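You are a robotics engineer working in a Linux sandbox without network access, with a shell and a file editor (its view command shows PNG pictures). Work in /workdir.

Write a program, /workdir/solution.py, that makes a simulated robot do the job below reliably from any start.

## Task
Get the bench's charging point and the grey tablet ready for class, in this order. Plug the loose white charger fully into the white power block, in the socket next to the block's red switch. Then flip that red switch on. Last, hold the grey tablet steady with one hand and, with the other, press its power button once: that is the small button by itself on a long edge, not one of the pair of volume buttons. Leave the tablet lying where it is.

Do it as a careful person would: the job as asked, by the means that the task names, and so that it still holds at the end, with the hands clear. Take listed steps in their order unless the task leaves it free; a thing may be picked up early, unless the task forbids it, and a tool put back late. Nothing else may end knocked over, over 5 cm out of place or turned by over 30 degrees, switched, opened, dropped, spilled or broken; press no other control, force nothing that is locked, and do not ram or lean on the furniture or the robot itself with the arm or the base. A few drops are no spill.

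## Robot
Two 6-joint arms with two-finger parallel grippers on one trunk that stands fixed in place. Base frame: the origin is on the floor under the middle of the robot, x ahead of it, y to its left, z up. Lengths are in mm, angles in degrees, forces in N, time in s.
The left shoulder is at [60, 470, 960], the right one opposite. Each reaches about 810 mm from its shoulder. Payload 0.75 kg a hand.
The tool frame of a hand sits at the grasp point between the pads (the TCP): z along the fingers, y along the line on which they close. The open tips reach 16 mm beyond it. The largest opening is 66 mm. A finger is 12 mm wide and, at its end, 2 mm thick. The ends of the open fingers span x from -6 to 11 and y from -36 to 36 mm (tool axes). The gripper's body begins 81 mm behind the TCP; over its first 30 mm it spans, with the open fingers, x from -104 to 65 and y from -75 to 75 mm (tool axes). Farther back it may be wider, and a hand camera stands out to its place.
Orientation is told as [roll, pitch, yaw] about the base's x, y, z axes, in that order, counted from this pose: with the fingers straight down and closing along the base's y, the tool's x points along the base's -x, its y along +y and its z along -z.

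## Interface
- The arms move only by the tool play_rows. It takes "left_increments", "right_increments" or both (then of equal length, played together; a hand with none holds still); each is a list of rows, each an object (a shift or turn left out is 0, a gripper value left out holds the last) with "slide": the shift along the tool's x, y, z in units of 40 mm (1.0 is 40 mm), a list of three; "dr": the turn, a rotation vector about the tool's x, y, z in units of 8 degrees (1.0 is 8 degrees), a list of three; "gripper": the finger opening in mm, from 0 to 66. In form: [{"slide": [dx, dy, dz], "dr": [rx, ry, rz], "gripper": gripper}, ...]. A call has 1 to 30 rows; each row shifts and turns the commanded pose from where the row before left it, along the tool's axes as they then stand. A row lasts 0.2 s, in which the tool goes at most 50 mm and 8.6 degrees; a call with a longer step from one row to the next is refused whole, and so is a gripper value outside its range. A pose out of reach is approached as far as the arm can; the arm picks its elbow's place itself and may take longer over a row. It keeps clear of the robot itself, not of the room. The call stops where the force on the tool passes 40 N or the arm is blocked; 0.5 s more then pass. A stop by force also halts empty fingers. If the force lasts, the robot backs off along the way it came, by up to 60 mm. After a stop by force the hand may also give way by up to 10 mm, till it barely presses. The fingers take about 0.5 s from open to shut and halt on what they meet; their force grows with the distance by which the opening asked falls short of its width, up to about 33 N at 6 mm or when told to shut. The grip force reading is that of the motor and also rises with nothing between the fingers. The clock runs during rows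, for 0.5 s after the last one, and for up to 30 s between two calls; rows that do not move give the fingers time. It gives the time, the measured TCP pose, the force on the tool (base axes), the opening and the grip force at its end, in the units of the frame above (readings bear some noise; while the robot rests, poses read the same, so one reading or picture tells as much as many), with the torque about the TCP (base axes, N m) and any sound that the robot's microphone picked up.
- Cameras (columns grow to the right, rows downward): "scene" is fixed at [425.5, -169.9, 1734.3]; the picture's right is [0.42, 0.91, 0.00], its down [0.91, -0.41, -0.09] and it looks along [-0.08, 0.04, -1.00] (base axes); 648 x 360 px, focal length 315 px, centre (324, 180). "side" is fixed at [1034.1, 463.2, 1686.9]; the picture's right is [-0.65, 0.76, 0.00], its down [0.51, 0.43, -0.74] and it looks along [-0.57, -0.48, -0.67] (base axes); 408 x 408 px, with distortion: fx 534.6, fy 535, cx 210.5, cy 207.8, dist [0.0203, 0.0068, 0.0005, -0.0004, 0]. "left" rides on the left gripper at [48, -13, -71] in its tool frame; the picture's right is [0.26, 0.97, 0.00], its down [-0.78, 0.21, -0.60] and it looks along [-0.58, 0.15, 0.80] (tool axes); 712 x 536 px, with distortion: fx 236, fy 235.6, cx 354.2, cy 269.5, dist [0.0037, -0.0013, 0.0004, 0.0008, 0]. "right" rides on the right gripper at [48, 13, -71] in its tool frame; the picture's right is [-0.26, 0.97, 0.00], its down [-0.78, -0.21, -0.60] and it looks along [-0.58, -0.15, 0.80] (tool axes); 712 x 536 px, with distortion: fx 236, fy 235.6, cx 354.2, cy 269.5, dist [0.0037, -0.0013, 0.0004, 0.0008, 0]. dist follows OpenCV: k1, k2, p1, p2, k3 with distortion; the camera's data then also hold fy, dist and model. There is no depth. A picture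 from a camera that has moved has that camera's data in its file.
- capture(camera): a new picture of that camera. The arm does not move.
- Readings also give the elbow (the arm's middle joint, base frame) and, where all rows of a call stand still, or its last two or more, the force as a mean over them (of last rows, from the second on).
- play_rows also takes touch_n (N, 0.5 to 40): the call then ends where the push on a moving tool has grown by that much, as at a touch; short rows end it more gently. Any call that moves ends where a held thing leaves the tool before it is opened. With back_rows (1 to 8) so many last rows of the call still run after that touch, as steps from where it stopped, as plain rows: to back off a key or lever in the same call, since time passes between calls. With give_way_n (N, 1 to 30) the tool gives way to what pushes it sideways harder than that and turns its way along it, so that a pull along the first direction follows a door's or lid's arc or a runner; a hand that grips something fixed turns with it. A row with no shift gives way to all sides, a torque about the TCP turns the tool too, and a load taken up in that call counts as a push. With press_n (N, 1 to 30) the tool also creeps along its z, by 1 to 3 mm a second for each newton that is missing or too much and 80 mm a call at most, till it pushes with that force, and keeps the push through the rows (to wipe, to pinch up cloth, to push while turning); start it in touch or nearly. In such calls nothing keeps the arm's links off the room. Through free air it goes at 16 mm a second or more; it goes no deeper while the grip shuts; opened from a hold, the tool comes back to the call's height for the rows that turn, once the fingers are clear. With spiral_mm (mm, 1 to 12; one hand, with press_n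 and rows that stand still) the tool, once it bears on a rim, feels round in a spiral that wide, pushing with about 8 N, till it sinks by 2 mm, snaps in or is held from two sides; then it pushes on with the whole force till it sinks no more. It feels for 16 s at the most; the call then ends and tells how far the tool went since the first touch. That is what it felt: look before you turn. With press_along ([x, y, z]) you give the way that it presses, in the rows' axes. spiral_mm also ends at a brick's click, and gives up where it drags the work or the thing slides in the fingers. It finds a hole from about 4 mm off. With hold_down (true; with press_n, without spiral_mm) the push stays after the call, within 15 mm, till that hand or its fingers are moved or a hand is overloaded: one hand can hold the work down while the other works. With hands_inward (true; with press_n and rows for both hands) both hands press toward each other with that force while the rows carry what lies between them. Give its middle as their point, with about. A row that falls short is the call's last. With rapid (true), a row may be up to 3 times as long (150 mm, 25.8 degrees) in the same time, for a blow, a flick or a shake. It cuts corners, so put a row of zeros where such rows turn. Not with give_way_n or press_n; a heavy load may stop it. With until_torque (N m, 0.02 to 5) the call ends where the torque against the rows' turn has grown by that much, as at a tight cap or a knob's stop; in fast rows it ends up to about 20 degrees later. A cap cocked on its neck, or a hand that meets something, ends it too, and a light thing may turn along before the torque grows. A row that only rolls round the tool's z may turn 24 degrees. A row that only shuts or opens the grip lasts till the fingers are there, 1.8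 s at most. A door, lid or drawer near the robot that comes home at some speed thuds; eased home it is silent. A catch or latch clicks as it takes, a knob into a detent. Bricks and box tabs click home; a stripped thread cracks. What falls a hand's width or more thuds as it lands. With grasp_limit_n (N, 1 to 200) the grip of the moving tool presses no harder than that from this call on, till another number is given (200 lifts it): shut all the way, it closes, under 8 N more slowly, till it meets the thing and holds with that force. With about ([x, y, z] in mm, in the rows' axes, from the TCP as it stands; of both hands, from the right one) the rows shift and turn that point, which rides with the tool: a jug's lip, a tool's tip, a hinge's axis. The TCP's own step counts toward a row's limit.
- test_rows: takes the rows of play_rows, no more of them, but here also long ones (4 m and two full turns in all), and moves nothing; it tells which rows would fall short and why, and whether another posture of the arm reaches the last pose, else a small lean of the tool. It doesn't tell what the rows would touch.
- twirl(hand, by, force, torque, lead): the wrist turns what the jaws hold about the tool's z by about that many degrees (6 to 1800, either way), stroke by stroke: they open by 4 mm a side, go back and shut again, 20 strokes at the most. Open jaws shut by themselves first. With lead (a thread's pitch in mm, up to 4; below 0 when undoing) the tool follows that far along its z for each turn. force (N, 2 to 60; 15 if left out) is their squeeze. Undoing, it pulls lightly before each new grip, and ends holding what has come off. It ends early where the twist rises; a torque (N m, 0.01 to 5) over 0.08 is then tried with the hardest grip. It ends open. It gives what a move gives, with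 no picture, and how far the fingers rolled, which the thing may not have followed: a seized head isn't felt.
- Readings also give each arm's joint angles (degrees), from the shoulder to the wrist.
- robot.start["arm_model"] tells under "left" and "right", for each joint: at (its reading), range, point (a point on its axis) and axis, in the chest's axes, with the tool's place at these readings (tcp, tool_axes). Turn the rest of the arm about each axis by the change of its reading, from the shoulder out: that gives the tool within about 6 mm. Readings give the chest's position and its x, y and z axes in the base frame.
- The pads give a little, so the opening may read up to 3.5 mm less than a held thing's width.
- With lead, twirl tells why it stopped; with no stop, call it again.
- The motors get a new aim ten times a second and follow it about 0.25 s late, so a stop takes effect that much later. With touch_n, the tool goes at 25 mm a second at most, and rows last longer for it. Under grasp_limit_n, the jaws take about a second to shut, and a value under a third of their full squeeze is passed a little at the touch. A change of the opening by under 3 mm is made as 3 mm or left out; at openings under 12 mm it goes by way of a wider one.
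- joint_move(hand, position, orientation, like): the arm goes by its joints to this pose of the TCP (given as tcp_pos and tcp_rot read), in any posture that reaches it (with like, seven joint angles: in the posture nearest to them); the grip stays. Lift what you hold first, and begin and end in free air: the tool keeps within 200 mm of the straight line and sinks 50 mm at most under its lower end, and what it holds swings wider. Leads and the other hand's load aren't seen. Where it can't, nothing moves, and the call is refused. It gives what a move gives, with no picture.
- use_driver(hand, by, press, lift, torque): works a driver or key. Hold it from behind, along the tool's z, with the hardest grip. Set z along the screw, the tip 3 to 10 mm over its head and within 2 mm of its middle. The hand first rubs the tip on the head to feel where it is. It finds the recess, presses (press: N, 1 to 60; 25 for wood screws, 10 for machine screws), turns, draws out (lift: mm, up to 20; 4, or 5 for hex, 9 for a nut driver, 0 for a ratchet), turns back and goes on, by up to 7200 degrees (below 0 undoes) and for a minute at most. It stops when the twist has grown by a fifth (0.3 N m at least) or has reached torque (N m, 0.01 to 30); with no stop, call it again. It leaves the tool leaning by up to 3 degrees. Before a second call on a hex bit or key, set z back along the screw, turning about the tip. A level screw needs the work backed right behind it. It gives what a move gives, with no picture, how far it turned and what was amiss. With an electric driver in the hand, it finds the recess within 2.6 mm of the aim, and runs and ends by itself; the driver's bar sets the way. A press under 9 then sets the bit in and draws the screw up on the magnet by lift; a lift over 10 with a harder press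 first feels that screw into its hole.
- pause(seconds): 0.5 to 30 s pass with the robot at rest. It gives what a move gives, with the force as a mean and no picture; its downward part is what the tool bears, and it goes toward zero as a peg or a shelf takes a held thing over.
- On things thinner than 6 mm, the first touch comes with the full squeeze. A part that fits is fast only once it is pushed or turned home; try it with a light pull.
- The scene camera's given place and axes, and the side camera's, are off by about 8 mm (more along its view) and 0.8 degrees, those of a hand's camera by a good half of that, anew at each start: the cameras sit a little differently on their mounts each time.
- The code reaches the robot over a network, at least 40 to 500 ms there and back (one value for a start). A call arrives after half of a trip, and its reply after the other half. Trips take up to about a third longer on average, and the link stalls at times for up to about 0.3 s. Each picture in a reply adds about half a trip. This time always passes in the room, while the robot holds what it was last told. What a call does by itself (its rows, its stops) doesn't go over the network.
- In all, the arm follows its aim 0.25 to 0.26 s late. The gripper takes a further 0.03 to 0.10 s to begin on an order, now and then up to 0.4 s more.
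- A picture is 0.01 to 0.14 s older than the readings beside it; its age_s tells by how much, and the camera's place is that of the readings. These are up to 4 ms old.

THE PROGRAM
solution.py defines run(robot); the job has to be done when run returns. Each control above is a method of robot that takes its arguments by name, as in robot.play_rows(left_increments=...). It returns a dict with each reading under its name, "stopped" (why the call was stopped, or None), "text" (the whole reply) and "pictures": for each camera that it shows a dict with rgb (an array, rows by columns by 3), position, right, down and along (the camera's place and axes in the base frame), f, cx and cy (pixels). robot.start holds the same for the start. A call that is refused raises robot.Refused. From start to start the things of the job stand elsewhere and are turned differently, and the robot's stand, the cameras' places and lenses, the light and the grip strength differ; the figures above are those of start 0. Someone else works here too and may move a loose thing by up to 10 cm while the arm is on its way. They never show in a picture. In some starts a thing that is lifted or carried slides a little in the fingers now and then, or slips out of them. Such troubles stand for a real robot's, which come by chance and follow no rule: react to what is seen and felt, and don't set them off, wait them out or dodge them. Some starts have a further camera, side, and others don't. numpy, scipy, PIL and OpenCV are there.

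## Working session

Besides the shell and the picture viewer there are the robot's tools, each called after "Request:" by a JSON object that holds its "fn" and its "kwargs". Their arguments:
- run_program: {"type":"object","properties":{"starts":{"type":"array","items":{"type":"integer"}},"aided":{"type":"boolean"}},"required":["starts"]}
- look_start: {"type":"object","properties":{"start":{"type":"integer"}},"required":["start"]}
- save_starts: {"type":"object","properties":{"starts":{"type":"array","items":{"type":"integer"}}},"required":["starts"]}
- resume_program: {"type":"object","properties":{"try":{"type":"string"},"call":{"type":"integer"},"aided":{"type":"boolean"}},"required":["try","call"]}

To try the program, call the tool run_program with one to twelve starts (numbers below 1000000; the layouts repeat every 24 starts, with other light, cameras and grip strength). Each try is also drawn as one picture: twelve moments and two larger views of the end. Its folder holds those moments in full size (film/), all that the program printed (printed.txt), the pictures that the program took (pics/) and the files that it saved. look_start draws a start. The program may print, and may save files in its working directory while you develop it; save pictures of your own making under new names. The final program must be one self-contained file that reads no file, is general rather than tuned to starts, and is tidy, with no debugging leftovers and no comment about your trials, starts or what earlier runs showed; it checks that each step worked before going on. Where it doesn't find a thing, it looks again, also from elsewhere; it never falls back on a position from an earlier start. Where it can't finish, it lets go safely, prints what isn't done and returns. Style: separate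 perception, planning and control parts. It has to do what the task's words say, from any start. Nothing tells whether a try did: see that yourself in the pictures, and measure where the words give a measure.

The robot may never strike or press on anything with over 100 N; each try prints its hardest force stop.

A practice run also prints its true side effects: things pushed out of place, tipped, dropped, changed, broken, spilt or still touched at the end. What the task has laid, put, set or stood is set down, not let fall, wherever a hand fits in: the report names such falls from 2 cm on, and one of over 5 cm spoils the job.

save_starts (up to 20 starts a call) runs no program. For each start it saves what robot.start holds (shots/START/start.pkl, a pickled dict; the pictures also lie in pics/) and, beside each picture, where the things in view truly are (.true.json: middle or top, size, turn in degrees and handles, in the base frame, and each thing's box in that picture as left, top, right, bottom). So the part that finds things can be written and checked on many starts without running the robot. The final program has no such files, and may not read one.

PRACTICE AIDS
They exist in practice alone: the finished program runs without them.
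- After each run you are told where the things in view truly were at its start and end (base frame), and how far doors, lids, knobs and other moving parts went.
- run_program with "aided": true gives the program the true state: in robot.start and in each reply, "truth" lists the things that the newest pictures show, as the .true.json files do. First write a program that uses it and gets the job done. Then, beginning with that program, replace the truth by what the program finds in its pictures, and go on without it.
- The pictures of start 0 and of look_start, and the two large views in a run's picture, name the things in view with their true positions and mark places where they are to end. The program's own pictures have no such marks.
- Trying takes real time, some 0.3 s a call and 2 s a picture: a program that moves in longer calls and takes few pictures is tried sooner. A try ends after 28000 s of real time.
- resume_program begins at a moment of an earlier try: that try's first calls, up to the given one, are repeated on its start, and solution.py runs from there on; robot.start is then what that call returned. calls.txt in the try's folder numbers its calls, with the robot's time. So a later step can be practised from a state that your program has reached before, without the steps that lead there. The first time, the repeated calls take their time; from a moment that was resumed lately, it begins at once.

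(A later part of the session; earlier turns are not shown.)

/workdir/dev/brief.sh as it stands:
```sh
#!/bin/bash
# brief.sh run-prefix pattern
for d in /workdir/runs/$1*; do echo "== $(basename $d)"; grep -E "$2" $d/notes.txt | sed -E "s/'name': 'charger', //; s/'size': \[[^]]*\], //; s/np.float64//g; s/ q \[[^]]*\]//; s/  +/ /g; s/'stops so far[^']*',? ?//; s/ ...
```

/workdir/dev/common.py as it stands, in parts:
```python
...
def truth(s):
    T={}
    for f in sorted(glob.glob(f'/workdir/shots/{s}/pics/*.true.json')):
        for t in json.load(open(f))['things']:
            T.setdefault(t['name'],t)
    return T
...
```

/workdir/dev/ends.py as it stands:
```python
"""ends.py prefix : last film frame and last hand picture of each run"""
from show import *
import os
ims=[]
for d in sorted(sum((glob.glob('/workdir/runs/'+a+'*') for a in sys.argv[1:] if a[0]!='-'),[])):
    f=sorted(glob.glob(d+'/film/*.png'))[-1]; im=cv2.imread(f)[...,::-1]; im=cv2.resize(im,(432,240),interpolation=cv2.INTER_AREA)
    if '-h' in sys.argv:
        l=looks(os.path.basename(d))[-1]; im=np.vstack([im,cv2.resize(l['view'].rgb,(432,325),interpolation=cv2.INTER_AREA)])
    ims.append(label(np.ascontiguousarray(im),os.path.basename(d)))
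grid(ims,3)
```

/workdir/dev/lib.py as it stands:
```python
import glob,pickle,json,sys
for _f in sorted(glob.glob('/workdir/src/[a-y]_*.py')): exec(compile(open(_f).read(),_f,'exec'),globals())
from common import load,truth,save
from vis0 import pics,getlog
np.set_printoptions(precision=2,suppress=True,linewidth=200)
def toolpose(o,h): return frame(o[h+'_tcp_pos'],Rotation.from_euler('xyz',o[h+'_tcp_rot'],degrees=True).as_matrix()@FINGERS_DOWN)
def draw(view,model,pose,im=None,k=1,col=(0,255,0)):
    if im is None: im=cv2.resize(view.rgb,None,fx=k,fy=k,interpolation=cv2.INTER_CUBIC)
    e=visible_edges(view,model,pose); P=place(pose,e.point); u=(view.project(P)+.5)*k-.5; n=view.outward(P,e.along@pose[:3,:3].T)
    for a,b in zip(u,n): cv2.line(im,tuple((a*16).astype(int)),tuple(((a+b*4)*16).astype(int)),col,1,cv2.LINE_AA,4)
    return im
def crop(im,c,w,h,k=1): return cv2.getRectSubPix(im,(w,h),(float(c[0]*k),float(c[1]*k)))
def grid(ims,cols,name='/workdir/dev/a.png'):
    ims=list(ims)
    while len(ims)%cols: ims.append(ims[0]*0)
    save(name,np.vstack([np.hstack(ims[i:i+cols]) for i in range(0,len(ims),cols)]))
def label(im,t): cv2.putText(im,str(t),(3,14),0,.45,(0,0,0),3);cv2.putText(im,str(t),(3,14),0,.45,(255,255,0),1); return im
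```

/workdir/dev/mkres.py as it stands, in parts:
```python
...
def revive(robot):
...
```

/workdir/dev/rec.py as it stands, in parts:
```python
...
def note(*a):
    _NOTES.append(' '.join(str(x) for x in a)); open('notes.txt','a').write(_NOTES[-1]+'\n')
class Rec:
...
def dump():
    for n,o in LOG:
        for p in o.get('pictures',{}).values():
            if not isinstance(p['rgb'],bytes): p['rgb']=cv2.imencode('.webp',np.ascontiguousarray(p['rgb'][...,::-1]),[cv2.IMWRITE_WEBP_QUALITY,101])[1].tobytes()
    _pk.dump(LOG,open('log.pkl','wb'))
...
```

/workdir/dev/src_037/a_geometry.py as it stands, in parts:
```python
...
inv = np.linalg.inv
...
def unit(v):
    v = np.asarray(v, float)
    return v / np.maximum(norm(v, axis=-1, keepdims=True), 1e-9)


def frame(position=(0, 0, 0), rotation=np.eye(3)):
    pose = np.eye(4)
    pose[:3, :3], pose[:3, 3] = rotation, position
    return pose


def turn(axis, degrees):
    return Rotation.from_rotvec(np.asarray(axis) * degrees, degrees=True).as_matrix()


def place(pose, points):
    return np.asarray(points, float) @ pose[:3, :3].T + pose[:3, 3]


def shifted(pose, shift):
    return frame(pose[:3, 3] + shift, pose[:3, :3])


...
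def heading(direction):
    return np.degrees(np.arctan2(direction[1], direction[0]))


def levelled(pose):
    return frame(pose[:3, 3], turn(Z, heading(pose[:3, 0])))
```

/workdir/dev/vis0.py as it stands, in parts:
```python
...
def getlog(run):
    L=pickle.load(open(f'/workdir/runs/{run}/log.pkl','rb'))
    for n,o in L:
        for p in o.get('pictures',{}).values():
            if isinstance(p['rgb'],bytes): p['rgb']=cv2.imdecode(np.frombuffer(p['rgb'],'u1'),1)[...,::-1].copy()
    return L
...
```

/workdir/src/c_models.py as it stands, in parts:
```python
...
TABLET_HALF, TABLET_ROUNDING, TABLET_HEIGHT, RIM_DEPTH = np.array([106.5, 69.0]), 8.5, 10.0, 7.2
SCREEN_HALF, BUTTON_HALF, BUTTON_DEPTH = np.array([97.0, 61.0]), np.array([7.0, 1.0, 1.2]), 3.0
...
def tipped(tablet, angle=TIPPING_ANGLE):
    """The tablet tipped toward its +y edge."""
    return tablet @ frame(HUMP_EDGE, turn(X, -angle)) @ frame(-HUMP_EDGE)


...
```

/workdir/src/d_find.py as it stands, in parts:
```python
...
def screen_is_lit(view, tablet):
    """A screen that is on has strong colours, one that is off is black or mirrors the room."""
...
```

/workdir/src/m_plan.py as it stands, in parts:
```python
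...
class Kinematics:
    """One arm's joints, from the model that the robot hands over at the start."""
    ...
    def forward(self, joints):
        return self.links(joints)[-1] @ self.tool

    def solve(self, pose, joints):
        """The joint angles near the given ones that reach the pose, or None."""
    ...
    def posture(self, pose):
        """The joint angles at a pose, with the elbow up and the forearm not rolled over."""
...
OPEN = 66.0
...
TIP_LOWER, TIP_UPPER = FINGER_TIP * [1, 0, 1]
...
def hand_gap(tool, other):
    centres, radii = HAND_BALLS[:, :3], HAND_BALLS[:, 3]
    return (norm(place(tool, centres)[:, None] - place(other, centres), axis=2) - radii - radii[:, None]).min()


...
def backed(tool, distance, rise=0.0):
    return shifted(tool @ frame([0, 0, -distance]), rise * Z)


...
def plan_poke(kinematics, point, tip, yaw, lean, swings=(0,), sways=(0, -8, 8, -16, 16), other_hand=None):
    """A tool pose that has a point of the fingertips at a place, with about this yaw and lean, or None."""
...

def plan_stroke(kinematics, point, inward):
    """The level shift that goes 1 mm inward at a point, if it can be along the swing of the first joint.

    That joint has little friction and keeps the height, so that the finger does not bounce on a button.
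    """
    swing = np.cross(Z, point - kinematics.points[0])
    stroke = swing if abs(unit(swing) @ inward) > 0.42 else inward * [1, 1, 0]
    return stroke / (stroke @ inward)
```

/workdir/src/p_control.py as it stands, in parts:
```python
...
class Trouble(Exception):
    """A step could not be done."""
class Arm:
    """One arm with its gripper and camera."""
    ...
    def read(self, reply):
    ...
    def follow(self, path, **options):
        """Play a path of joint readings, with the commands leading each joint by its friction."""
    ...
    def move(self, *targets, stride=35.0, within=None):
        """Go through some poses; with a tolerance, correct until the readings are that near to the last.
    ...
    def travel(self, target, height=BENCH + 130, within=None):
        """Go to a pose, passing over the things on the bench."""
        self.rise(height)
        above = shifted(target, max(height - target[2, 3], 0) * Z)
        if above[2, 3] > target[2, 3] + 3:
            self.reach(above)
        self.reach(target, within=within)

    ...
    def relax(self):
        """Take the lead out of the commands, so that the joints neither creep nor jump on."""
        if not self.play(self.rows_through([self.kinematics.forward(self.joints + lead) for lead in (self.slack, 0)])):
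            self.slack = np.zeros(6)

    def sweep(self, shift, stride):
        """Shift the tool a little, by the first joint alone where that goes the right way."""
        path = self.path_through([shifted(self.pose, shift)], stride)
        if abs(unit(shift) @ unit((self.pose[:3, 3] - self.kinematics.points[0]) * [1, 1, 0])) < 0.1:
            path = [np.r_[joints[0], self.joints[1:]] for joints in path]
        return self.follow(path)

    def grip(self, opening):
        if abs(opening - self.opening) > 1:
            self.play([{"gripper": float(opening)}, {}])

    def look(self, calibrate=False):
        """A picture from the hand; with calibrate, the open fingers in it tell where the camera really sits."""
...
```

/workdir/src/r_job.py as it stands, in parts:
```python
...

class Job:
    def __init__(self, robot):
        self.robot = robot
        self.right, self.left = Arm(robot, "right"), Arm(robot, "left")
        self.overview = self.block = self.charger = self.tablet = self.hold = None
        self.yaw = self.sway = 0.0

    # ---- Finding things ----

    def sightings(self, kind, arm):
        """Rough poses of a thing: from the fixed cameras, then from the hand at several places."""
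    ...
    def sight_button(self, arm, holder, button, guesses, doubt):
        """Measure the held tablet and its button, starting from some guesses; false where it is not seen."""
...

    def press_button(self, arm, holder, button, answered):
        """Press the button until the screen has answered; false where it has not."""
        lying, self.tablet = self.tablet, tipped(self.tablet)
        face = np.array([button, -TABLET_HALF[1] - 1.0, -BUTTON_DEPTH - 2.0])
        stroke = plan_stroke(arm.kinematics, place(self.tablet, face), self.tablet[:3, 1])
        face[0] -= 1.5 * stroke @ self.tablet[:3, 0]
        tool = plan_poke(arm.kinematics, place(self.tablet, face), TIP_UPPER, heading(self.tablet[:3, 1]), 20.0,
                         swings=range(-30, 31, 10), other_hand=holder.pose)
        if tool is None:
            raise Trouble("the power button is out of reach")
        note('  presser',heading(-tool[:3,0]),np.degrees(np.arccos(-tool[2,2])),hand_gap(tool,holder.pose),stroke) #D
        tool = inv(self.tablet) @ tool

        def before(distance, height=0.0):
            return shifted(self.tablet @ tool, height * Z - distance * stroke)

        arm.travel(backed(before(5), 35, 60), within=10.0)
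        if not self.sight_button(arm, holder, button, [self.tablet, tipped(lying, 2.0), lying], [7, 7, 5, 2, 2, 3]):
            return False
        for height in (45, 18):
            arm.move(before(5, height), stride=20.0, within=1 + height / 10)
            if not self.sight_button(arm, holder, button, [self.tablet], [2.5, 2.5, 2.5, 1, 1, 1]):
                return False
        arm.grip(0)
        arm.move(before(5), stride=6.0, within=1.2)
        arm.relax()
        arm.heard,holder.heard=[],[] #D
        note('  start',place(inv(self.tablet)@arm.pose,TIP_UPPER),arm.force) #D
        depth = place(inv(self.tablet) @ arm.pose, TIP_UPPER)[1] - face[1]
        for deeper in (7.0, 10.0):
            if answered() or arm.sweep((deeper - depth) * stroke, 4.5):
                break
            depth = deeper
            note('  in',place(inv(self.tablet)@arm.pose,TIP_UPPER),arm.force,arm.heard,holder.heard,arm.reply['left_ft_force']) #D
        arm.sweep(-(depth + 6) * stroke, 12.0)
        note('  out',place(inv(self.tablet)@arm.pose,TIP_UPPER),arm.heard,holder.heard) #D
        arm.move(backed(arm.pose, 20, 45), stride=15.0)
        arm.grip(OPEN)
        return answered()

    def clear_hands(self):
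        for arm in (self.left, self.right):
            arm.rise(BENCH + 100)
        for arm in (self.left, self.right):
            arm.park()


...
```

```bash
cd /workdir; dev/brief.sh 047 'screen|button|holdfit|touch|hold\[|presser|near|start|  in |  out|TROUBLE' 230 | cut -c1-230 | head -150; cd dev; python3 ends.py 047
```

```text
== 047_start106
65 press t 123.0 [ 622.57 -190.55 791.28] F [-24.3 -6.2 -1.3] w 29.0 33.0 ['the right tool went since the first touch: [-4.3, 1.9, -12.0]', 'it sank and bears again, or is held from two sides']
 button (0.84, 178, array([-3.1 , 2.47, -0.2 , -0.21, -0.34, -0.15])) 78.5
 screen 551 0.0 [0.07 0.12 0.16]
 holdfit 1.0 158 [ 0.53 -1.19 1.53 -0.06 -0.32 -0.36] [ 0. -0.06 -0.12 0.65 -0.14 -0.01] -90.00000000000001 28.000000000000007
115 touch[ 0.99 -0.21 2.81] t 213.8 [360.73 221.22 737.1 ] F [-8.4 4.9 7.5] w 36.0 0.0 
116 hold[ 3.94 1.55 -1.54] t 217.6 [363.67 222.98 732.75] F [-3.3 0.9 19.5] w 36.4 1.0 
 presser 101.02092117734097 35.39323851270131 33.7737972305347 [-1.55 0.97 0. ]
 near 0.92 158 [ 1.12 -2.44 -0.16 -0.43 -0.15 -0.31] [ 0.17 -4.83] [0.16 0.54 0.28 0.35 0.19 0.2 ] [418.0, 102.0, 720.0]
 near 0.85 136 [ 0.27 -0.13 1.42 0.11 -0.04 -0.16] [ 0.22 -4.72] [0.38 1.15 0.67 0.27 0.21 0.28] [418.0, 102.0, 720.0]
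 near 0.52 102 [-1.1 2.3 0.6 -2.23 -0.17 0.3 ] [ 0.36 -6.94] [0.78 2.1 0.92 0.31 0.56 0.61] [418.0, 103.0, 720.0]
 button (0.84, 185, array([-2.25, 1.97, -0.51, -0.1 , -0.38, 0.11])) 78.5
 screen 567 0.0 [0.09 0.12 0.16]
 holdfit 1.0 160 [-1.26 -0.54 -1.11 0.16 0.09 0.04] [ 0. -0.04 -0.09 0.6 -0.18 0.4 ] -90.00000000000003 27.999999999999996
148 touch[ 1.23 -1.03 1.42] t 278.7 [360.41 220.57 734.28] F [-9.1 6.7 13.5] w 36.0 0.2 
149 hold[ 2.95 -1.59 0.42] t 282.6 [362.13 220.01 733.27] F [-2.4 2. 20. ] w 36.8 1.6 
 presser 100.8577511549124 35.39323851270134 29.8357681092195 [-1.55 0.97 0. ]
 near 0.93 159 [ 0.19 -1.8 0.15 -0.4 0.01 -3.05] [ 0.24 -4.79] [0.16 0.53 0.3 0.33 0.18 0.18] [414.0, 100.0, 720.0]
 near 0.83 136 [-0.46 -0.79 0.04 -0.11 0.48 -0.12] [-0.23 -4.9 ] [0.4 1.14 0.7 0.28 0.24 0.31] [414.0, 100.0, 720.0]
 near 0.61 103 [ 0.56 -0.28 0.8 -0.17 -0.23 -0. ] [-0.01 -5.07] [0.57 1.46 0.78 0.25 0.5 0.43] [414.0, 100.0, 720.0]
 start [ 88.38 -74.89 -8.26] [ 8.4 11.7 -4.4]
 screen 290 0.0 [0.01 0.07 0.1 ]
 in [ 70.44 -67.29 -9.25] [ -3.6 -10.7 -0.4] [] [] [-1.4, 2.4, 21.6]
 screen 290 0.0 [0.02 0.07 0.11]
 in [ 67.13 -65.69 -9.43] [ -2.8 -10.8 -1.7] [] [] [-2.2, 3.9, 19.3]
 out [ 90.45 -76.98 -8.5 ] [] []
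 screen 290 0.0 [0.03 0.08 0.1 ]
 button (0.85, 183, array([-1.24, 2.28, 0.87, -0.1 , -0.32, -0.05])) 78.5
 screen 566 0.0 [0.09 0.12 0.16]
 holdfit 1.0 158 [ 0.3 -1.15 1.26 -0.06 -0.19 -0.1 ] [ 0. -0.06 -0.12 0.59 -0.05 0.22] -90.0 28.000000000000025
194 touch[-1.36 0.06 -0.01] t 358.3 [361.73 222.59 734.75] F [-9. 4.2 8.7] w 36.0 0.1 
195 hold[ 1.7 0.04 -1.92] t 362.2 [364.79 222.57 732.84] F [-1.4 1. 19.3] w 36.4 1.9 
 presser 98.98191549556778 35.39323851270131 31.40401933363856 [-1.64 1.03 0. ]
 near 0.93 158 [ 0.65 -1.97 -0.99 -0.14 0.12 -0.73] [-0.06 -4.53] [0.18 0.55 0.35 0.34 0.24 0.23] [417.0, 102.0, 720.0]
 near 0.83 134 [-0.18 -1.05 0.5 -0.26 -0.15 -0.24] [ 0.11 -4.79] [0.38 1.16 0.68 0.28 0.22 0.29] [417.0, 102.0, 720.0]
 near 0.64 103 [ 0.31 0.45 -0.94 -0.54 -0.49 -0.03] [ 0.6 -5.33] [0.65 1.45 0.84 0.29 0.56 0.5 ] [417.0, 102.0, 720.0]
 start [ 88.78 -74.66 -5.52] [ -9.2 -13.9 1.6]
 screen 278 0.0 [0.02 0.06 0.1 ]
 in [ 73.31 -66.96 -6.02] [7.5 2. 0. ] ['click'] [] [-2.8, 2.3, 19.1]
 screen 278 0.77 [-1.1 -0.92 -0.31]
 out [ 90.39 -76.46 -6.62] ['click'] []
 screen 278 0.78 [-1.11 -0.93 -0.34]
== 047_start107
55 press t 93.5 [ 625.43 -187.92 787.91] F [-7.9 -1.8 -0.8] w 29.2 25.2 ['the right tool went since the first touch: [-0.4, 0.1, -4.0]', 'the force on the tool passed its limit at 40 N ']
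 button (0.84, 179, array([ 0.39, 3.26, 1.12, 0.25, -0.4 , -0.18])) 78.5
 screen 553 0.0 [-0.06 0.02 0.05]
 holdfit 1.0 160 [ 0.3 0.99 -0.05 0.5 -0.13 -0.08] [ 0. -0.01 0.06 1.31 1.6 0.9 ] -90.0 28.000000000000025
112 touch[ 0.16 -1. -0.29] t 199.8 [352.79 218.06 733.31] F [-9.1 5.3 9.7] w 35.9 0.1 []
113 hold[ 4.01 -0.31 -2.25] t 203.7 [356.65 218.75 731.35] F [-6.3 1.6 21.1] w 36.6 2.0 []
 presser 99.70397678459234 35.39323851270131 35.40062428257973 [-1.58 1. 0. ]
 near 0.9 149 [-0. -1.54 -1. 0.2 0.12 -1.91] [ 0.03 -4.2 ] [0.18 0.6 0.38 0.44 0.21 0.2 ] [416.0, 99.0, 720.0]
 near 0.7 136 [-0.12 -0.63 -1.37 -0.47 -0.01 -0.38] [ 0.06 -4.67] [0.44 1.16 0.73 0.33 0.22 0.31] [416.0, 99.0, 720.0]
 near 0.44 102 [ 0.07 -0.4 0.18 0.01 -0.43 0.12] [ 0.48 -4.66] [0.57 1.31 1.09 0.33 0.62 0.43] [416.0, 99.0, 720.0]
 button (0.84, 176, array([-0.31, 4.02, 0.38, 0.08, 0.08, 0.07])) 78.5
 screen 546 0.0 [-0.06 0.02 0.05]
 holdfit 1.0 159 [ 1.98 0.3 0.16 0.23 -0.1 -0.08] [ 0. -0.06 -0.09 1.35 2.09 0.53] -89.99999999999999 27.999999999999968
145 touch[1.04 0.35 1.73] t 265.2 [356.04 218.25 735.98] F [-8.8 4.8 7.3] w 35.9 0.1 []
146 hold[ 3.69 1.56 -2.92] t 269.1 [358.7 219.46 731.33] F [-1.6 -0.4 21.3] w 36.6 2.2 []
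 presser 98.08846876588962 35.39323851270134 37.10463907843223 [-1.66 1.05 0. ]
 near 0.9 150 [ 0.93 -0.97 -0.42 0.25 -0.01 -1.52] [ 0.12 -4.14] [0.17 0.6 0.35 0.36 0.2 0.19] [415.0, 98.0, 720.0]
 near 0.76 135 [-0.49 -0.28 -1.16 -0.35 -0.02 -0.21] [ 0.16 -4.49] [0.44 1.23 0.75 0.32 0.25 0.32] [415.0, 98.0, 720.0]
 near 0.42 103 [ 0.03 0.35 0.04 -0.14 -0.31 0.3 ] [ 0.44 -4.63] [0.61 1.38 1.06 0.29 0.62 0.46] [415.0, 98.0, 720.0]
 button (0.87, 178, array([-0.43, 3. , 0.81, 0.02, -0.16, 0.07])) 78.5
 screen 553 0.0 [-0.05 0.02 0.06]
 holdfit 1.0 159 [ 0.29 0.09 -0.08 0.07 -0.03 -0.25] [ 0. -0.05 -0.14 1.3 2.27 0.39] -90.0 27.999999999999968
177 touch[ 0.01 0.19 -0.08] t 330.4 [354.77 217.93 733.56] F [-8.1 5.8 8.6] w 35.9 0.1 []
178 hold[ 3.51 -1.15 -1.68] t 334.3 [358.28 216.59 731.96] F [-1.8 1.9 18.9] w 36.6 1.7 []
 presser 97.31846488518043 35.39323851270132 34.25448442969628 [-1.7 1.08 0. ]
 near 0.9 151 [ 1.38 -2.44 -0.33 -0.05 -0.02 -2.85] [ 0.24 -4.44] [0.19 0.62 0.39 0.4 0.23 0.21] [413.0, 94.0, 720.0]
 near 0.68 135 [-1.1 -0.17 -0.05 -0.3 -0.08 -0.2 ] [ 0.33 -4.74] [0.43 1.17 0.7 0.3 0.22 0.3 ] [413.0, 94.0, 720.0]
 near 0.45 101 [ 0.57 -0.47 -0.68 0.05 -0.1 0.08] [ 0.42 -4.69] [0.6 1.35 1.07 0.28 0.63 0.44] [413.0, 94.0, 720.0]
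 button (0.89, 182, array([-0.64, 3.38, -0.18, 0.03, -0.18, 0.09])) 78.5
 screen 562 0.0 [-0.04 0.02 0.05]
 holdfit 1.0 159 [ 0.94 0.1 -0.1 0.2 -0.09 -0.09] [ 0. -0.06 -0.15 1.29 2.3 0.39] -90.0 27.999999999999996
209 touch[-0.38 0.23 0.01] t 395.2 [357.19 215.95 733.6 ] F [-3.3 2.8 6.5] w 35.9 0.1 []
210 hold[ 1.75 0.35 -1.98] t 399.1 [359.31 216.07 731.62] F [-5. 3.2 20. ] w 36.6 0.9 []
 presser 94.78149598653114 35.39323851270131 36.11762569872985 [-1.84 1.17 0. ]
 near 0.92 151 [ 0.78 -1.93 -0.41 -0.1 -0.06 -1.98] [ 0.22 -4.5 ] [0.16 0.54 0.32 0.32 0.19 0.16] [411.0, 92.0, 720.0]
 near 0.78 130 [-0.76 -0.3 -0.59 -0.3 0.27 -0.31] [-0.02 -4.79] [0.39 1.06 0.73 0.3 0.27 0.3 ] [411.0, 92.0, 720.0]
 near 0.45 101 [ 0.06 0.85 0.52 0.33 -0.48 0.49] [ 0.41 -4.47] [0.6 1.48 1.08 0.33 0.62 0.45] [411.0, 92.0, 720.0]
TROUBLE the power button was not pressed
== 047_start108
90 press t 132.7 [ 623.05 -175.17 801.81] F [-23.7 -9.9 13.7] w 29.2 26.1 ['the right tool went since the first touch: [-0.4, 5.4, -1.5]']
106 press t 150.2 [ 618.81 -180.73 790.48] F [-29.3 -8.9 0. ] w 29.0 25.6 ['the right tool went since the first touch: [0.6, 1.3, -12.3]', 'it sank and bears again, or is held from two sides']
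 button (0.93, 181, array([-1.17, 2.39, 0.15, -0.11, -0.5 , 0.07])) 78.5
 screen 564 0.0 [0.02 0.06 0.1 ]
 holdfit 1.0 153 [ 0.34 -0.2 0.29 0.48 -0.09 -0.06] [ 0. -0.13 -0.31 2.39 -0.93 -0.22] -90.00000000000001 27.999999999999996
158 touch[-1.19 1.03 1.04] t 234.6 [361.02 217.62 735.64] F [-4.8 4.8 11. ] w 35.9 0.1 
159 hold[ 0.05 1.72 -0.93] t 238.3 [362.26 218.31 733.67] F [-1.4 2.1 20.9] w 36.3 0.8 
 presser 71.35288572994567 31.99999999999999 34.42895133852619 [-1.6 0.97 0. ]
 near 0.92 171 [ 0.2 -1.97 -0.16 -0.22 0.17 -2.76] [ 0.05 -4.61] [0.2 0.37 0.35 0.18 0.19 0.15] [414.0, 100.0, 720.0]
 near 0.88 142 [-0.34 0.28 0.26 -0.04 -0.08 -0.43] [ 0.16 -4.65] [0.54 1.07 0.64 0.27 0.19 0.24] [414.0, 100.0, 720.0]
 near 0.81 127 [-0.37 0.1 0.24 -0. 0.1 -0.11] [ 0.07 -4.65] [0.55 1.22 0.54 0.26 0.15 0.27] [414.0, 100.0, 720.0]
 start [ 89.93 -72.55 -3.57] [-0.2 -2.5 -1. ]
 screen 257 0.0 [0.09 0.15 0.19]
 in [ 79.58 -67.85 -4.04] [ 8.7 5.7 -1.9] ['click'] [] [-2.6, 2.9, 21.7]
 screen 257 0.71 [-1.07 -0.9 -0.24]
 out [ 95.88 -76.95 -4.52] ['click'] []
 screen 257 0.7 [-1.08 -0.91 -0.23]
== 047_start109
83 press t 113.0 [ 572.77 -233. 790.4 ] F [-8.7 -2.3 -0.4] w 29.1 25.9 ['the right tool went since the first touch: [-1.7, 0.1, -14.7]', 'it sank and bears again, or is held from two sides']
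 button (0.87, 179, array([ 0.09, 0.49, -0.65, -0.49, 0.56, 0.08])) 78.0
 screen 557 0.0 [-0.02 -0. 0.02]
 holdfit 1.0 150 [-0.67 -2.96 2.29 -0.58 0.19 -0.3 ] [ 0. 0.01 0.05 -3.38 0.16 -0.48] -90.0 27.999999999999968
124 touch[ 0.81 -0.29 0.57] t 181.9 [314.68 181.04 734.37] F [-4.8 5.9 7.6] w 36.1 0.7 
125 hold[ 2.96 -2.32 -0.86] t 185.6 [316.83 179.01 732.94] F [-1.6 0.7 22.2] w 36.5 1.7 
 presser 79.97014058924641 20.000000000000032 29.07701018400465 [-1.72 1. 0. ]
 near 0.98 178 [-0.15 -1.44 0.84 -0.15 0.24 -1.83] [-0.1 -4.54] [0.15 0.28 0.31 0.2 0.19 0.13] [366.0, 48.0, 720.0]
 near 0.9 142 [-0.04 0.21 0.07 0.13 0.03 0.03] [-0.13 -4.42] [0.18 0.53 0.3 0.32 0.14 0.13] [366.0, 48.0, 720.0]
 near 0.8 128 [ 0.3 -0.02 0.1 -0.16 0.07 -0.24] [-0.18 -4.58] [0.38 0.9 0.67 0.28 0.24 0.27] [366.0, 48.0, 720.0]
 start [ 88.49 -76.38 -6.81] [ 0.5 0.2 -1.7]
 screen 273 0.0 [-0.01 0.03 0.06]
 in [ 70.38 -69.46 -7.34] [ -0.8 -12.2 1.6] [] [] [-4.5, 4.5, 22.8]
 screen 273 0.0 [-0.01 0.03 0.06]
 in [ 65.44 -68.18 -8.79] [ 8.4 3.5 -1.5] [] [] [-5.7, 2.9, 20.1]
 out [ 85.32 -78.11 -8.75] [] []
 screen 273 0.0 [-0.01 0.05 0.07]
 button (0.89, 180, array([ 0.76, 1.6 , -0.03, -0.29, -0.06, -0.09])) 78.5
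 screen 557 0.0 [-0.02 -0. 0.02]
 holdfit 1.0 153 [-2.2 -1.88 1.02 -0.21 0.14 -0.27] [ 0. 0.03 0.19 -3.71 -0.27 -0.08] -90.0 27.999999999999996
169 touch[-0.59 -0.21 0.82] t 250.6 [315.2 180.25 734.29] F [-6.9 7.7 9.5] w 35.9 0.0 
170 hold[ 1.78 -2.32 -0.49] t 254.3 [317.56 178.14 732.97] F [-4. 3.6 19.9] w 36.5 0.9 
 presser 80.12834959614621 20.00000000000001 28.992411216243482 [-1.7 1. 0. ]
 near 0.98 177 [-1.96 -1.86 0.46 -0.17 0.16 -3.35] [ 0.1 -4.57] [0.14 0.28 0.31 0.2 0.19 0.12] [365.0, 46.0, 720.0]
 near 0.92 139 [ 0.74 -0.15 0.38 0.08 -0.02 -0.11] [ 0.13 -4.48] [0.16 0.52 0.32 0.34 0.14 0.11] [365.0, 46.0, 720.0]
 near 0.81 127 [ 0.14 -0.3 0.13 -0.36 -0.01 -0.25] [ 0.17 -4.84] [0.42 0.95 0.7 0.28 0.26 0.3 ] [365.0, 45.0, 720.0]
 start [ 90.58 -74.92 -6.37] [ 2. 2.3 -1.8]
 screen 277 0.0 [-0.01 0.03 0.06]
 in [ 73.43 -69.09 -7.59] [ 2.1 -3.2 0.7] ['click'] [] [-3.1, 3.6, 21.9]
 screen 277 0.75 [-1.14 -0.96 -0.28]
 out [ 92.44 -76.77 -5.94] ['click'] []
 screen 277 0.75 [-1.14 -0.96 -0.27]
```

View /workdir/dev/a.png

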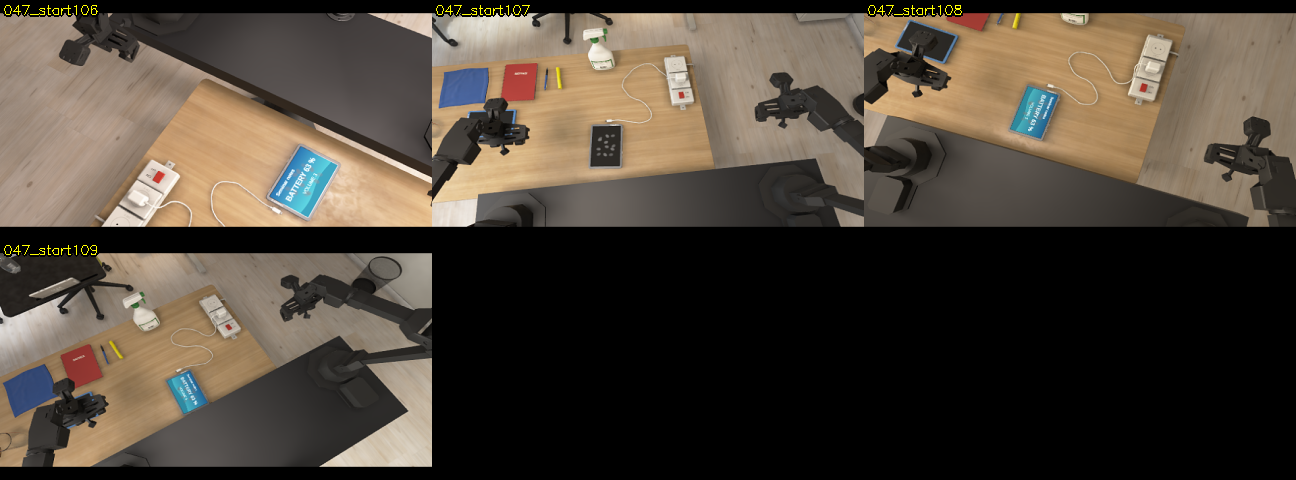

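```bash
cd /workdir/dev; cat > t41.py <<'E'
from show import *
L=getlog(sys.argv[1]); st=L[0][1]
K=Kinematics(st,'right'); n=0; on=False; tab=None; off=np.zeros(6)
class R: start=st
st['pictures']['right']['rgb']=np.zeros((4,4,3),np.uint8)
A=Arm(R,'right')
for name,o in L[1:]:
    if name!='tag':
        n+=1
        if 'right_tcp_pos' in o: A.read(o)
        if on and 'right_increments' in o['args']:
            r=o['args']['right_increments']
            print(n,len(r),'g' if 'gripper' in r[0] else ' ',place(inv(tab)@A.pose,TIP_UPPER),A.joints.round(2),A.force,o.get('heard') or '',o['stopped'] or '')
        if name=='play_rows' and o['args'].get('hold_down'): print('--hold')
        if name=='play_rows' and 'left_increments' in o['args']: on=False
    elif o['name']=='look' and o['hand']=='right': A.offsets.values=K.solve(o['tool'],A.joints)-A.joints
    elif o['name']=='fit' and o['model']=='together':
        on=True
        if o['fit'][1]>0.6: tab=o['fit'][0]; print('   fit',round(o['fit'][1],2))
    elif o['name']=='follow' and on and o['hand']=='right': print('      miss',(o['q']-o['goal']).round(2),'slack',o['slack'].round(2))
E
python3 t41.py 047_start106 | sed -n 8,75p | cut -c1-170
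```

```text
      miss [-0.01  1.03 -0.21  0.14 -0.06 -0.41] slack [ 0.15 -1.2   0.4  -0.3  -0.29  0.3 ]
122 1   [ 87.59 -78.93  39.36] [ 54.6   57.16  59.47  13.57  29.91 -51.06] [13.6 19.  -9.7]  
      miss [ 0.11  0.1  -0.15 -0.44  0.24  0.67] slack [ 0.04 -1.2   0.4   0.14 -0.06 -0.3 ]
   fit 0.85
124 3   [ 88.69 -75.69  16.12] [ 54.55  59.54  59.53  15.24  26.74 -52.99] [ -9.8 -12.8   5.8]  
      miss [ 0.05 -0.43  0.36  0.18 -0.41 -0.18] slack [-0.15  1.2  -0.4   0.12  0.06 -0.12]
125 1   [ 89.26 -76.24  12.1 ] [ 54.49  60.05  59.16  14.98  26.88 -52.56] [-10.9 -13.7   5.4]  
      miss [-0.01  0.09 -0.01 -0.08 -0.27  0.24] slack [-0.14  1.11 -0.39 -0.22  0.35  0.06]
--hold
   fit 0.93
   fit 0.93
   fit 0.93
153 3   [ 89.92 -81.15  30.76] [ 55.11  56.48  62.55  10.42  27.02 -45.95] [-10.7 -16.6   7.2]  
      miss [-0.22  0.76  0.15  0.07 -0.43 -0.2 ] slack [ 0.15  0.44 -0.4  -0.3   0.08  0.3 ]
154 1   [ 87.03 -79.93  30.87] [ 55.34  56.63  62.    10.37  28.   -45.7 ] [ 3.3  3.4 -8.1]  
      miss [-0.    0.91 -0.41  0.01  0.55  0.06] slack [ 0.15 -1.2   0.01 -0.3  -0.2   0.24]
155 1   [ 88.39 -77.99  39.42] [ 55.4   55.88  62.17  10.23  27.57 -46.06] [14.9 19.9 -7.4]  
      miss [ 0.06  0.16 -0.23 -0.12  0.13 -0.3 ] slack [ 0.09 -1.2   0.4  -0.18 -0.35  0.08]
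   fit 0.83
157 3   [ 88.94 -75.18  17.  ] [ 55.29  58.43  61.86  11.78  25.3  -46.9 ] [-11.8 -15.5   7.1]  
      miss [ 0.03 -0.41  0.1   0.11 -0.08 -0.05] slack [-0.15  1.2  -0.4   0.19 -0.27 -0.25]
158 1   [ 88.98 -76.71  12.97] [ 55.2   58.72  61.92  11.82  25.34 -47.34] [-10.9 -15.4   5.1]  
      miss [-0.07 -0.12  0.16  0.15 -0.04 -0.49] slack [-0.08  1.2  -0.4  -0.3   0.35  0.3 ]
   fit 0.61
160 2 g [ 88.91 -76.54  11.29] [ 55.2   58.77  61.87  11.57  25.3  -46.95] [-6.4 -7.5  4.8]  
161 3   [ 87.03 -72.68  -6.34] [ 55.48  61.21  60.7   11.86  23.97 -47.25] [-11.9 -15.4   7.4]  
      miss [ 0.19  0.24 -0.2   0.2  -0.15 -0.16] slack [-0.04  0.96 -0.2   0.1  -0.2  -0.14]
162 1   [ 88.48 -74.49  -7.34] [ 55.24  61.23  60.72  12.13  24.2  -47.49] [11.2 15.5 -7.2]  
      miss [-0.05  0.27 -0.18  0.47  0.08 -0.39] slack [-0.1  -1.2   0.4  -0.3   0.27  0.3 ]
163 1   [ 88.75 -75.37  -8.06] [ 55.25  61.21  60.84  11.58  24.18 -47.25] [14.8 18.  -9.6]  
      miss [-0.04  0.24 -0.06 -0.07  0.07 -0.15] slack [ 0.15 -1.2   0.4  -0.23 -0.35  0.3 ]
164 1   [ 88.26 -74.92  -8.28] [ 55.29  61.2   61.01  11.86  23.86 -46.78] [ 14.1  19.1 -11. ]  
      miss [-0.    0.23  0.11  0.2  -0.26  0.32] slack [ 0.15 -1.2   0.29  0.1  -0.09 -0.02]
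165 1   [ 88.38 -74.9   -8.26] [ 55.29  61.17  61.14  11.9   23.63 -46.8 ] [ 8.4 11.7 -4.4]  
167 5   [ 70.43 -67.29  -9.25] [ 57.01  61.13  61.19  11.04  24.35 -46.25] [ -3.6 -10.7  -0.4]  
      miss [-0.58 -0.03  0.05 -0.86  0.72  0.55] slack [ 0.15  0.03 -0.05  0.3  -0.35 -0.3 ]
169 2   [ 67.12 -65.7   -9.42] [ 57.34  61.15  61.19  10.83  24.39 -46.06] [ -2.8 -10.8  -1.7]  
      miss [-0.24  0.02 -0.   -0.21  0.05  0.19] slack [ 0.15  0.02 -0.05  0.3  -0.35 -0.3 ]
170 3   [ 90.45 -76.98  -8.5 ] [ 55.02  61.14  61.06  11.84  24.06 -46.68] [ 1.5  2.  -1. ]  
      miss [ 0.76 -0.01 -0.13  1.   -0.33 -0.62] slack [-0.15  0.02  0.09 -0.3  -0.02  0.3 ]
171 6   [ 85.56 -90.91  52.99] [ 54.99  51.59  67.36  10.6   26.88 -45.5 ] [13.4 18.7 -8.1]  
      miss [ 0.15  0.04 -0.13 -0.19 -0.3   0.12] slack [-0.15 -1.2   0.4  -0.11  0.35  0.18]
172 2 g [ 85.01 -92.57  52.36] [ 54.98  51.44  67.59  10.3   27.17 -45.1 ] [12.1 16.6 -8.3]  
--hold
   fit 0.92
   fit 0.92
   fit 0.93
199 3   [ 90.82 -77.44  38.95] [ 54.77  56.95  60.47  12.53  27.94 -48.25] [-12.2 -16.9   4.9]  
      miss [-0.14  0.29 -0.27  0.66 -0.34 -0.64] slack [ 0.15  0.91 -0.13 -0.3  -0.01  0.3 ]
   fit 0.83
201 2   [ 91.21 -75.64  10.11] [ 54.95  59.94  60.08  11.72  25.5  -47.3 ] [ -7.5 -10.2   6. ]  
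      miss [-0.06  0.51 -0.44 -0.2  -0.32  0.47] slack [ 0.15  0.69  0.4  -0.1  -0.03 -0.17]
202 1   [ 87.98 -75.94   8.77] [ 55.14  59.94  60.06  11.58  26.2  -47.26] [ 6.3  7.4 -8. ]  
      miss [ 0.13  0.51 -0.46 -0.35  0.38  0.51] slack [ 0.02 -1.2   0.4   0.3  -0.03 -0.3 ]
203 1   [ 88.45 -75.4   10.47] [ 55.09  59.82  60.06  11.98  26.09 -47.83] [ 15.6  20.7 -10.3]  
      miss [ 0.08  0.39 -0.45  0.06  0.27 -0.07] slack [-0.15 -1.2   0.4   0.24 -0.35 -0.23]
   fit 0.64
205 2 g [ 88.64 -76.53  10.13] [ 55.02  59.59  60.68  12.41  25.4  -48.21] [14.  20.8 -9.7]  
206 4   [ 90.33 -73.79  -1.53] [ 55.21  61.58  58.96  10.74  25.08 -47.02] [-11.3 -16.9   7.2]  
      miss [-0.03 -0.22 -0.28  0.07  0.26 -0.08] slack [ 0.15  1.2  -0.12 -0.3  -0.35  0.3 ]
207 1   [ 90.27 -73.98  -4.28] [ 55.28  61.86  58.94  10.16  24.84 -46.8 ] [2.5 2.7 3.3]  
      miss [ 0.04  0.06 -0.31 -0.51  0.02  0.14] slack [ 0.11  1.14  0.4   0.21 -0.35  0.16]
208 1   [ 89.67 -74.84  -5.52] [ 55.29  61.87  59.03  10.03  25.02 -46.31] [-2.9 -1.6  2.4]  
      miss [ 0.05  0.07 -0.21 -0.64  0.19  0.63] slack [-0.15  0.63  0.4   0.3  -0.35 -0.3 ]
209 1   [ 88.78 -74.67  -5.52] [ 55.28  61.89  58.93  10.49  25.32 -46.72] [ -9.2 -13.9   1.6]  
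211 6   [ 73.31 -66.97  -6.02] [ 56.89  61.89  59.05   9.38  25.46 -46.01] [7.5 2.  0. ] click 
      miss [-0.74 -0.    0.12 -1.11  0.14  0.72] slack [ 0.15  0.   -0.12  0.3  -0.14 -0.3 ]
213 3   [ 90.39 -76.47  -6.62] [ 55.12  61.86  59.15  10.23  25.17 -46.42] [ 5.2  6.4 -2.5]  
```

```bash
cd /workdir/dev; python3 t41.py 047_start109 | sed -n 1,32p | cut -c1-170; python3 show.py 047_start107 | tail -12
```

```text
--hold
   fit 0.98
   fit 0.98
   fit 0.98
129 3   [ 85.71 -78.47  33.35] [ 56.13  50.79  68.33   9.48  43.31 -27.37] [-10.4 -17.1   4.5]  
      miss [0.2  0.59 0.   0.24 0.1  0.13] slack [-0.05  0.61 -0.4   0.05 -0.35  0.17]
130 1   [ 88.16 -76.29  34.46] [ 56.18  50.85  68.17   9.08  42.58 -27.86] [10.4 17.2 -7.6]  
      miss [ 0.25  0.65 -0.14 -0.16 -0.64 -0.36] slack [-0.15 -1.2  -0.26 -0.14  0.29  0.06]
131 1   [ 88.51 -79.48  37.34] [ 55.91  50.12  68.98   9.46  42.65 -27.84] [11.6 18.6 -9.5]  
      miss [-0.03 -0.09  0.66  0.22 -0.57 -0.35] slack [-0.12 -1.11 -0.26  0.08  0.35  0.3 ]
   fit 0.9
133 3   [ 88.23 -77.82  13.19] [ 55.87  52.87  68.65  10.18  40.46 -28.22] [-11.4 -16.5   5.7]  
      miss [-0.04 -0.32  0.45  0.17  0.14  0.24] slack [-0.04  1.2  -0.4   0.13 -0.35 -0.3 ]
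   fit 0.8
135 2 g [ 89.11 -76.08  13.02] [ 55.84  53.1   68.27  10.31  40.45 -28.32] [ -8.2 -13.7   4.2]  
136 4   [ 88.78 -76.39  -5.99] [ 55.91  55.19  68.    10.06  39.   -28.65] [-10.9 -17.    7.1]  
      miss [-0.03 -0.11  0.25 -0.11  0.18 -0.12] slack [ 0.15  1.2  -0.4  -0.19 -0.35 -0.18]
137 1   [ 89.23 -71.35  -4.45] [ 56.08  55.43  67.53  10.49  38.26 -28.13] [-5.3 -9.7  5.2]  
      miss [ 0.14  0.13 -0.21  0.32 -0.56  0.4 ] slack [ 0.01  1.07 -0.19 -0.02  0.21 -0.1 ]
138 1   [ 88.49 -74.81  -7.44] [ 56.    55.44  67.92  10.24  38.55 -28.63] [ 6.  11.5 -3.7]  
      miss [ 0.06  0.14  0.17  0.07 -0.27 -0.1 ] slack [-0.15 -0.1   0.23 -0.3   0.35 -0.2 ]
139 1   [ 88.31 -76.26  -7.31] [ 55.95  55.49  67.58   9.98  39.44 -28.36] [-3.3 -3.5 -6.9]  
      miss [ 0.01  0.19 -0.16 -0.19  0.62  0.17] slack [-0.15 -1.2  -0.24 -0.11 -0.27  0.13]
140 1   [ 88.49 -76.38  -6.81] [ 55.9   55.45  67.55  10.08  39.55 -28.38] [ 0.5  0.2 -1.7]  
142 6   [ 70.38 -69.46  -7.34] [ 57.88  55.44  67.58   9.27  40.16 -28.17] [ -0.8 -12.2   1.6]  
      miss [-0.89 -0.01  0.02 -0.81  0.61  0.21] slack [ 0.15  0.01 -0.02  0.3  -0.35 -0.21]
144 2   [ 65.44 -68.18  -8.79] [ 58.34  55.51  67.72   9.27  40.16 -28.13] [ 8.4  3.5 -1.5]  
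      miss [-0.18  0.07  0.14  0.    0.    0.04] slack [ 0.15 -0.06 -0.16  0.3  -0.35 -0.25]
145 3   [ 85.32 -78.11  -8.75] [ 56.09  55.44  67.77   9.84  40.04 -28.14] [-1.8 -1.7 -1.7]  
      miss [ 1.17 -0.07  0.05  0.57 -0.13 -0.01] slack [-0.15  0.   -0.22 -0.27 -0.22 -0.24]
146 6   [ 84.11 -90.79  53.64] [ 55.66  47.12  70.83   9.25  45.35 -27.34] [11.3 18.8 -7.1]  
      miss [-0.15 -0.12  0.4   0.39 -0.18 -0.36] slack [ 0.   -1.08 -0.   -0.3   0.35  0.3 ]
39 left 65.9 [('tabl', 1.0)]
40 right 65.9 [('toge', 0.89), ('toge', 0.9), ('toge', 0.9)]
41 right 65.9 [('toge', 0.68)]
42 right 65.9 [('toge', 0.45)]
43 right 65.9 [('tabl', 0.95)]
44 right 65.9 [('tabl', 0.89)]
45 right 65.9 []
46 left 65.9 [('tabl', 1.0)]
47 left 65.9 [('tabl', 1.0)]
48 right 65.9 [('toge', 0.92), ('toge', 0.92), ('toge', 0.92)]
49 right 65.9 [('toge', 0.78)]
50 right 65.9 [('toge', 0.45)]
```

```bash
cd /workdir; cp -r src dev/src_047; python3 - <<'E'
import re
p='src/m_plan.py'; s=open(p).read()
i=s.index('def plan_stroke')
s=s[:i]+'''def plan_stroke(kinematics, tool, tip, inward):
    """The joints' turns that take a fingertip 1 mm inward, and the way that it then goes.

    The shoulder and the elbow are left out, for their friction would make the finger bounce on a button.
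    """
    joints = kinematics.posture(tool)
    slopes = np.column_stack([(place(kinematics.forward(joints + 0.01 * axis), tip) - place(tool, tip)) / 0.01
                              for axis in np.diag([1.0, 0.0, 0.0, 1.0, 1.0, 0.0])])
    turns = np.linalg.pinv(slopes[:2], 0.01) @ unit(inward[:2])
    return turns, slopes @ turns
'''
s=s.replace('''(place(kinematics.forward(joints + 0.01 * axis), tip) - place(tool, tip)) / 0.01
                              for axis in np.diag([1.0, 0.0, 0.0, 1.0, 1.0, 0.0])])''','''place(kinematics.forward(joints + axis), tip) - place(kinematics.forward(joints - axis), tip)
                              for axis in np.diag([0.5, 0.0, 0.0, 0.5, 0.5, 0.0])])''')
open(p,'w').write(s)
p='src/p_control.py'; s=open(p).read()
i=s.index('    def sweep'); j=s.index('    def grip')
s=s[:i]+'''    def sweep(self, turns, rows):
        """Turn the joints evenly by these angles."""
        return self.follow([self.joints + turns * (row + 1) / rows for row in range(rows)])

'''+s[j:]
open(p,'w').write(s)
p='src/r_job.py'; s=open(p).read()
i=s.index('    def press_button'); j=s.index('    def clear_hands')
s=s[:i]+'''    def press_button(self, arm, holder, button, answered):
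        """Press the button until the screen has answered; false where it has not."""
        lying, self.tablet = self.tablet, tipped(self.tablet)
        face = np.array([button, -TABLET_HALF[1] - 1.0, -BUTTON_DEPTH - 2.5])
        tool = plan_poke(arm.kinematics, place(self.tablet, face), TIP_UPPER, heading(self.tablet[:3, 1]), 20.0,
                         swings=range(-30, 31, 10), other_hand=holder.pose)
        if tool is None:
            raise Trouble("the power button is out of reach")
        turns, stroke = plan_stroke(arm.kinematics, tool, TIP_UPPER, self.tablet[:3, 1])
        note('  presser',heading(-tool[:3,0]),np.degrees(np.arccos(-tool[2,2])),hand_gap(tool,holder.pose),stroke,turns) #D
        tool = inv(self.tablet) @ shifted(tool, -5 * stroke)

        arm.travel(backed(self.tablet @ tool, 35, 60), within=10.0)
        if not self.sight_button(arm, holder, button, [self.tablet, tipped(lying, 2.0), lying], [7, 7, 5, 2, 2, 3]):
            return False
        arm.move(shifted(self.tablet @ tool, 45 * Z), stride=20.0, within=6.0)
        self.sight_button(arm, holder, button, [self.tablet], [2.5, 2.5, 2.5, 1, 1, 1])
        arm.grip(0)
        arm.move(shifted(self.tablet @ tool, 10 * Z), stride=12.0)
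        arm.move(self.tablet @ tool, stride=4.0, within=1.5)
        arm.relax()
        arm.heard,holder.heard=[],[] #D
        note('  start',place(inv(self.tablet)@arm.pose,TIP_UPPER),arm.force) #D
        depth = place(inv(self.tablet) @ arm.pose, TIP_UPPER)[1] - face[1]
        for deeper in DEPTHS:
            if answered() or arm.sweep((deeper - depth) * turns, int((deeper - depth) / SPEED) + 1):
                break
            depth = deeper
            note('  in',deeper,place(inv(self.tablet)@arm.pose,TIP_UPPER),arm.force,arm.heard,holder.heard,arm.reply['left_ft_force']) #D
        arm.sweep(-(depth + 6) * turns, 3)
        note('  out',place(inv(self.tablet)@arm.pose,TIP_UPPER),arm.heard,holder.heard) #D
        arm.move(backed(arm.pose, 20, 45), stride=15.0)
        arm.grip(OPEN)
        return answered()

'''+s[j:]
s=s.replace('''

class Job:''','''DEPTHS, SPEED = (9.0, 13.0, 17.0), 2.5


class Job:''')
open(p,'w').write(s)
E
cat > dev/e24.py <<'E'
def run(robot):
    robot=Rec(robot); job=revive(robot); presser,holder=job.right,job.left; button=78.5
    global DEPTHS
    lying=levelled(job.tablet)
    if lying[0,0]<0: lying=lying@frame(rotation=turn(Z,180))
    held=tipped(lying); lit=screen_is_lit(holder.look(),held)
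    try:
        for k,d in enumerate([(3,5,7,9,11,13,16)]*2+[(9,13,17)]*6):
            was=lit; job.tablet=lying; DEPTHS=d
            ok=job.press_button(presser,holder,button,lambda: screen_is_lit(holder.look(),held)!=was)
            lit=was!=ok
            t=robot.truth.get('tablet',{})
            note('RESULT',k,ok,presser.heard,holder.heard,t.get('centre'),t.get('yaw'))
    except Trouble as t: print('TROUBLE',t)
    finally: dump()
E
cd dev; python3 mkres.py 047_start106 116 e24.py; sed -n 116,119p ../runs/047_start106/calls.txt | cut -c1-150
```

```text
116 217.6 s play_rows
117 223.1 s play_rows
118 224.2 s play_rows
119 224.5 s capture
```

Request:
{"fn": "resume_program", "kwargs": {"try": "047_start106", "call": 116, "aided": true}}

```text
start 106: the program ran to its end; ended at 434 s after 171 calls; force stops 0; side effects: tablet is still touched; picture: runs/048_start106/film.png
truly, at the start (base frame, mm): charger middle [367.0, 49.0, 736.0], turned 112.0 degrees; desk socket middle [627.0, -185.0, 746.0], turned -90.0 degrees; power block switch middle [547.0, -180.0, 748.0], turned to -12.0 degrees (shut -12.0, open 12.0); tablet middle [340.0, 170.0, 710.0], turned 90.0 degrees; grey tablet power button middle [418.0, 102.0, 712.0], slid to -0.0 (shut 0.0, open 0.0); grey tablet volume down button middle [306.0, 102.0, 712.0], slid to -0.0 (shut 0.0, open 0.0); charging plug middle [465.0, 151.0, 708.0], turned 0.0 degrees; charging lead middle [539.0, 4.0, 711.0]; spray bottle trigger middle [780.0, 113.0, 930.0], turned to -0.0 degrees (shut 0.0, open 20.0)
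truly, at the end (base frame, mm): charger middle [627.0, -185.0, 771.0], turned -90.0 degrees; desk socket middle [627.0, -185.0, 746.0], turned -90.0 degrees; power block switch middle [547.0, -180.0, 748.0], turned to 12.0 degrees (shut -12.0, open 12.0); tablet middle [349.0, 174.0, 713.0], turned 97.0 degrees; grey tablet power button middle [434.0, 115.0, 720.0], slid to -0.0 (shut 0.0, open 0.0); charging plug middle [465.0, 151.0, 708.0], turned -2.0 degrees; grey tablet volume down button middle [323.0, 102.0, 720.0], slid to -0.0 (shut 0.0, open 0.0); grey tablet volume up button middle [301.0, 100.0, 720.0], slid to -0.0 (shut 0.0, open 0.0); charging lead middle [579.0, 6.0, 714.0]; spray bottle middle [780.0, 150.0, 840.0], turned 90.0 degrees; highlighter middle [721.0, 365.0, 713.0], turned 95.0 degrees; pen middle [730.0, 425.0, 710.0], turned -4.0 degrees; highlighter cap middle [766.0, 370.0, 713.0], turned 95.0 degrees
truly, parts that move: power block switch turns from -12 (shut) to 12 (open) degrees: -12 at the start, -12 to 12 on the way, 12 at the end; grey tablet power button slides from 0 (shut) to 0 (open) mm: -0 at the start, -0 to 0.3 on the way, -0 at the end; grey tablet volume down button slides from 0 (shut) to 0 (open) mm: -0 at the start, -0 to -0 on the way, -0 at the end; spray bottle trigger turns from 0 (shut) to 20 (open) degrees: -0 at the start, -0 to -0 on the way, -0 at the end; grey tablet volume up button slides from 0 (shut) to 0 (open) mm: -0 at the start, -0 to -0 on the way, -0 at the end
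```

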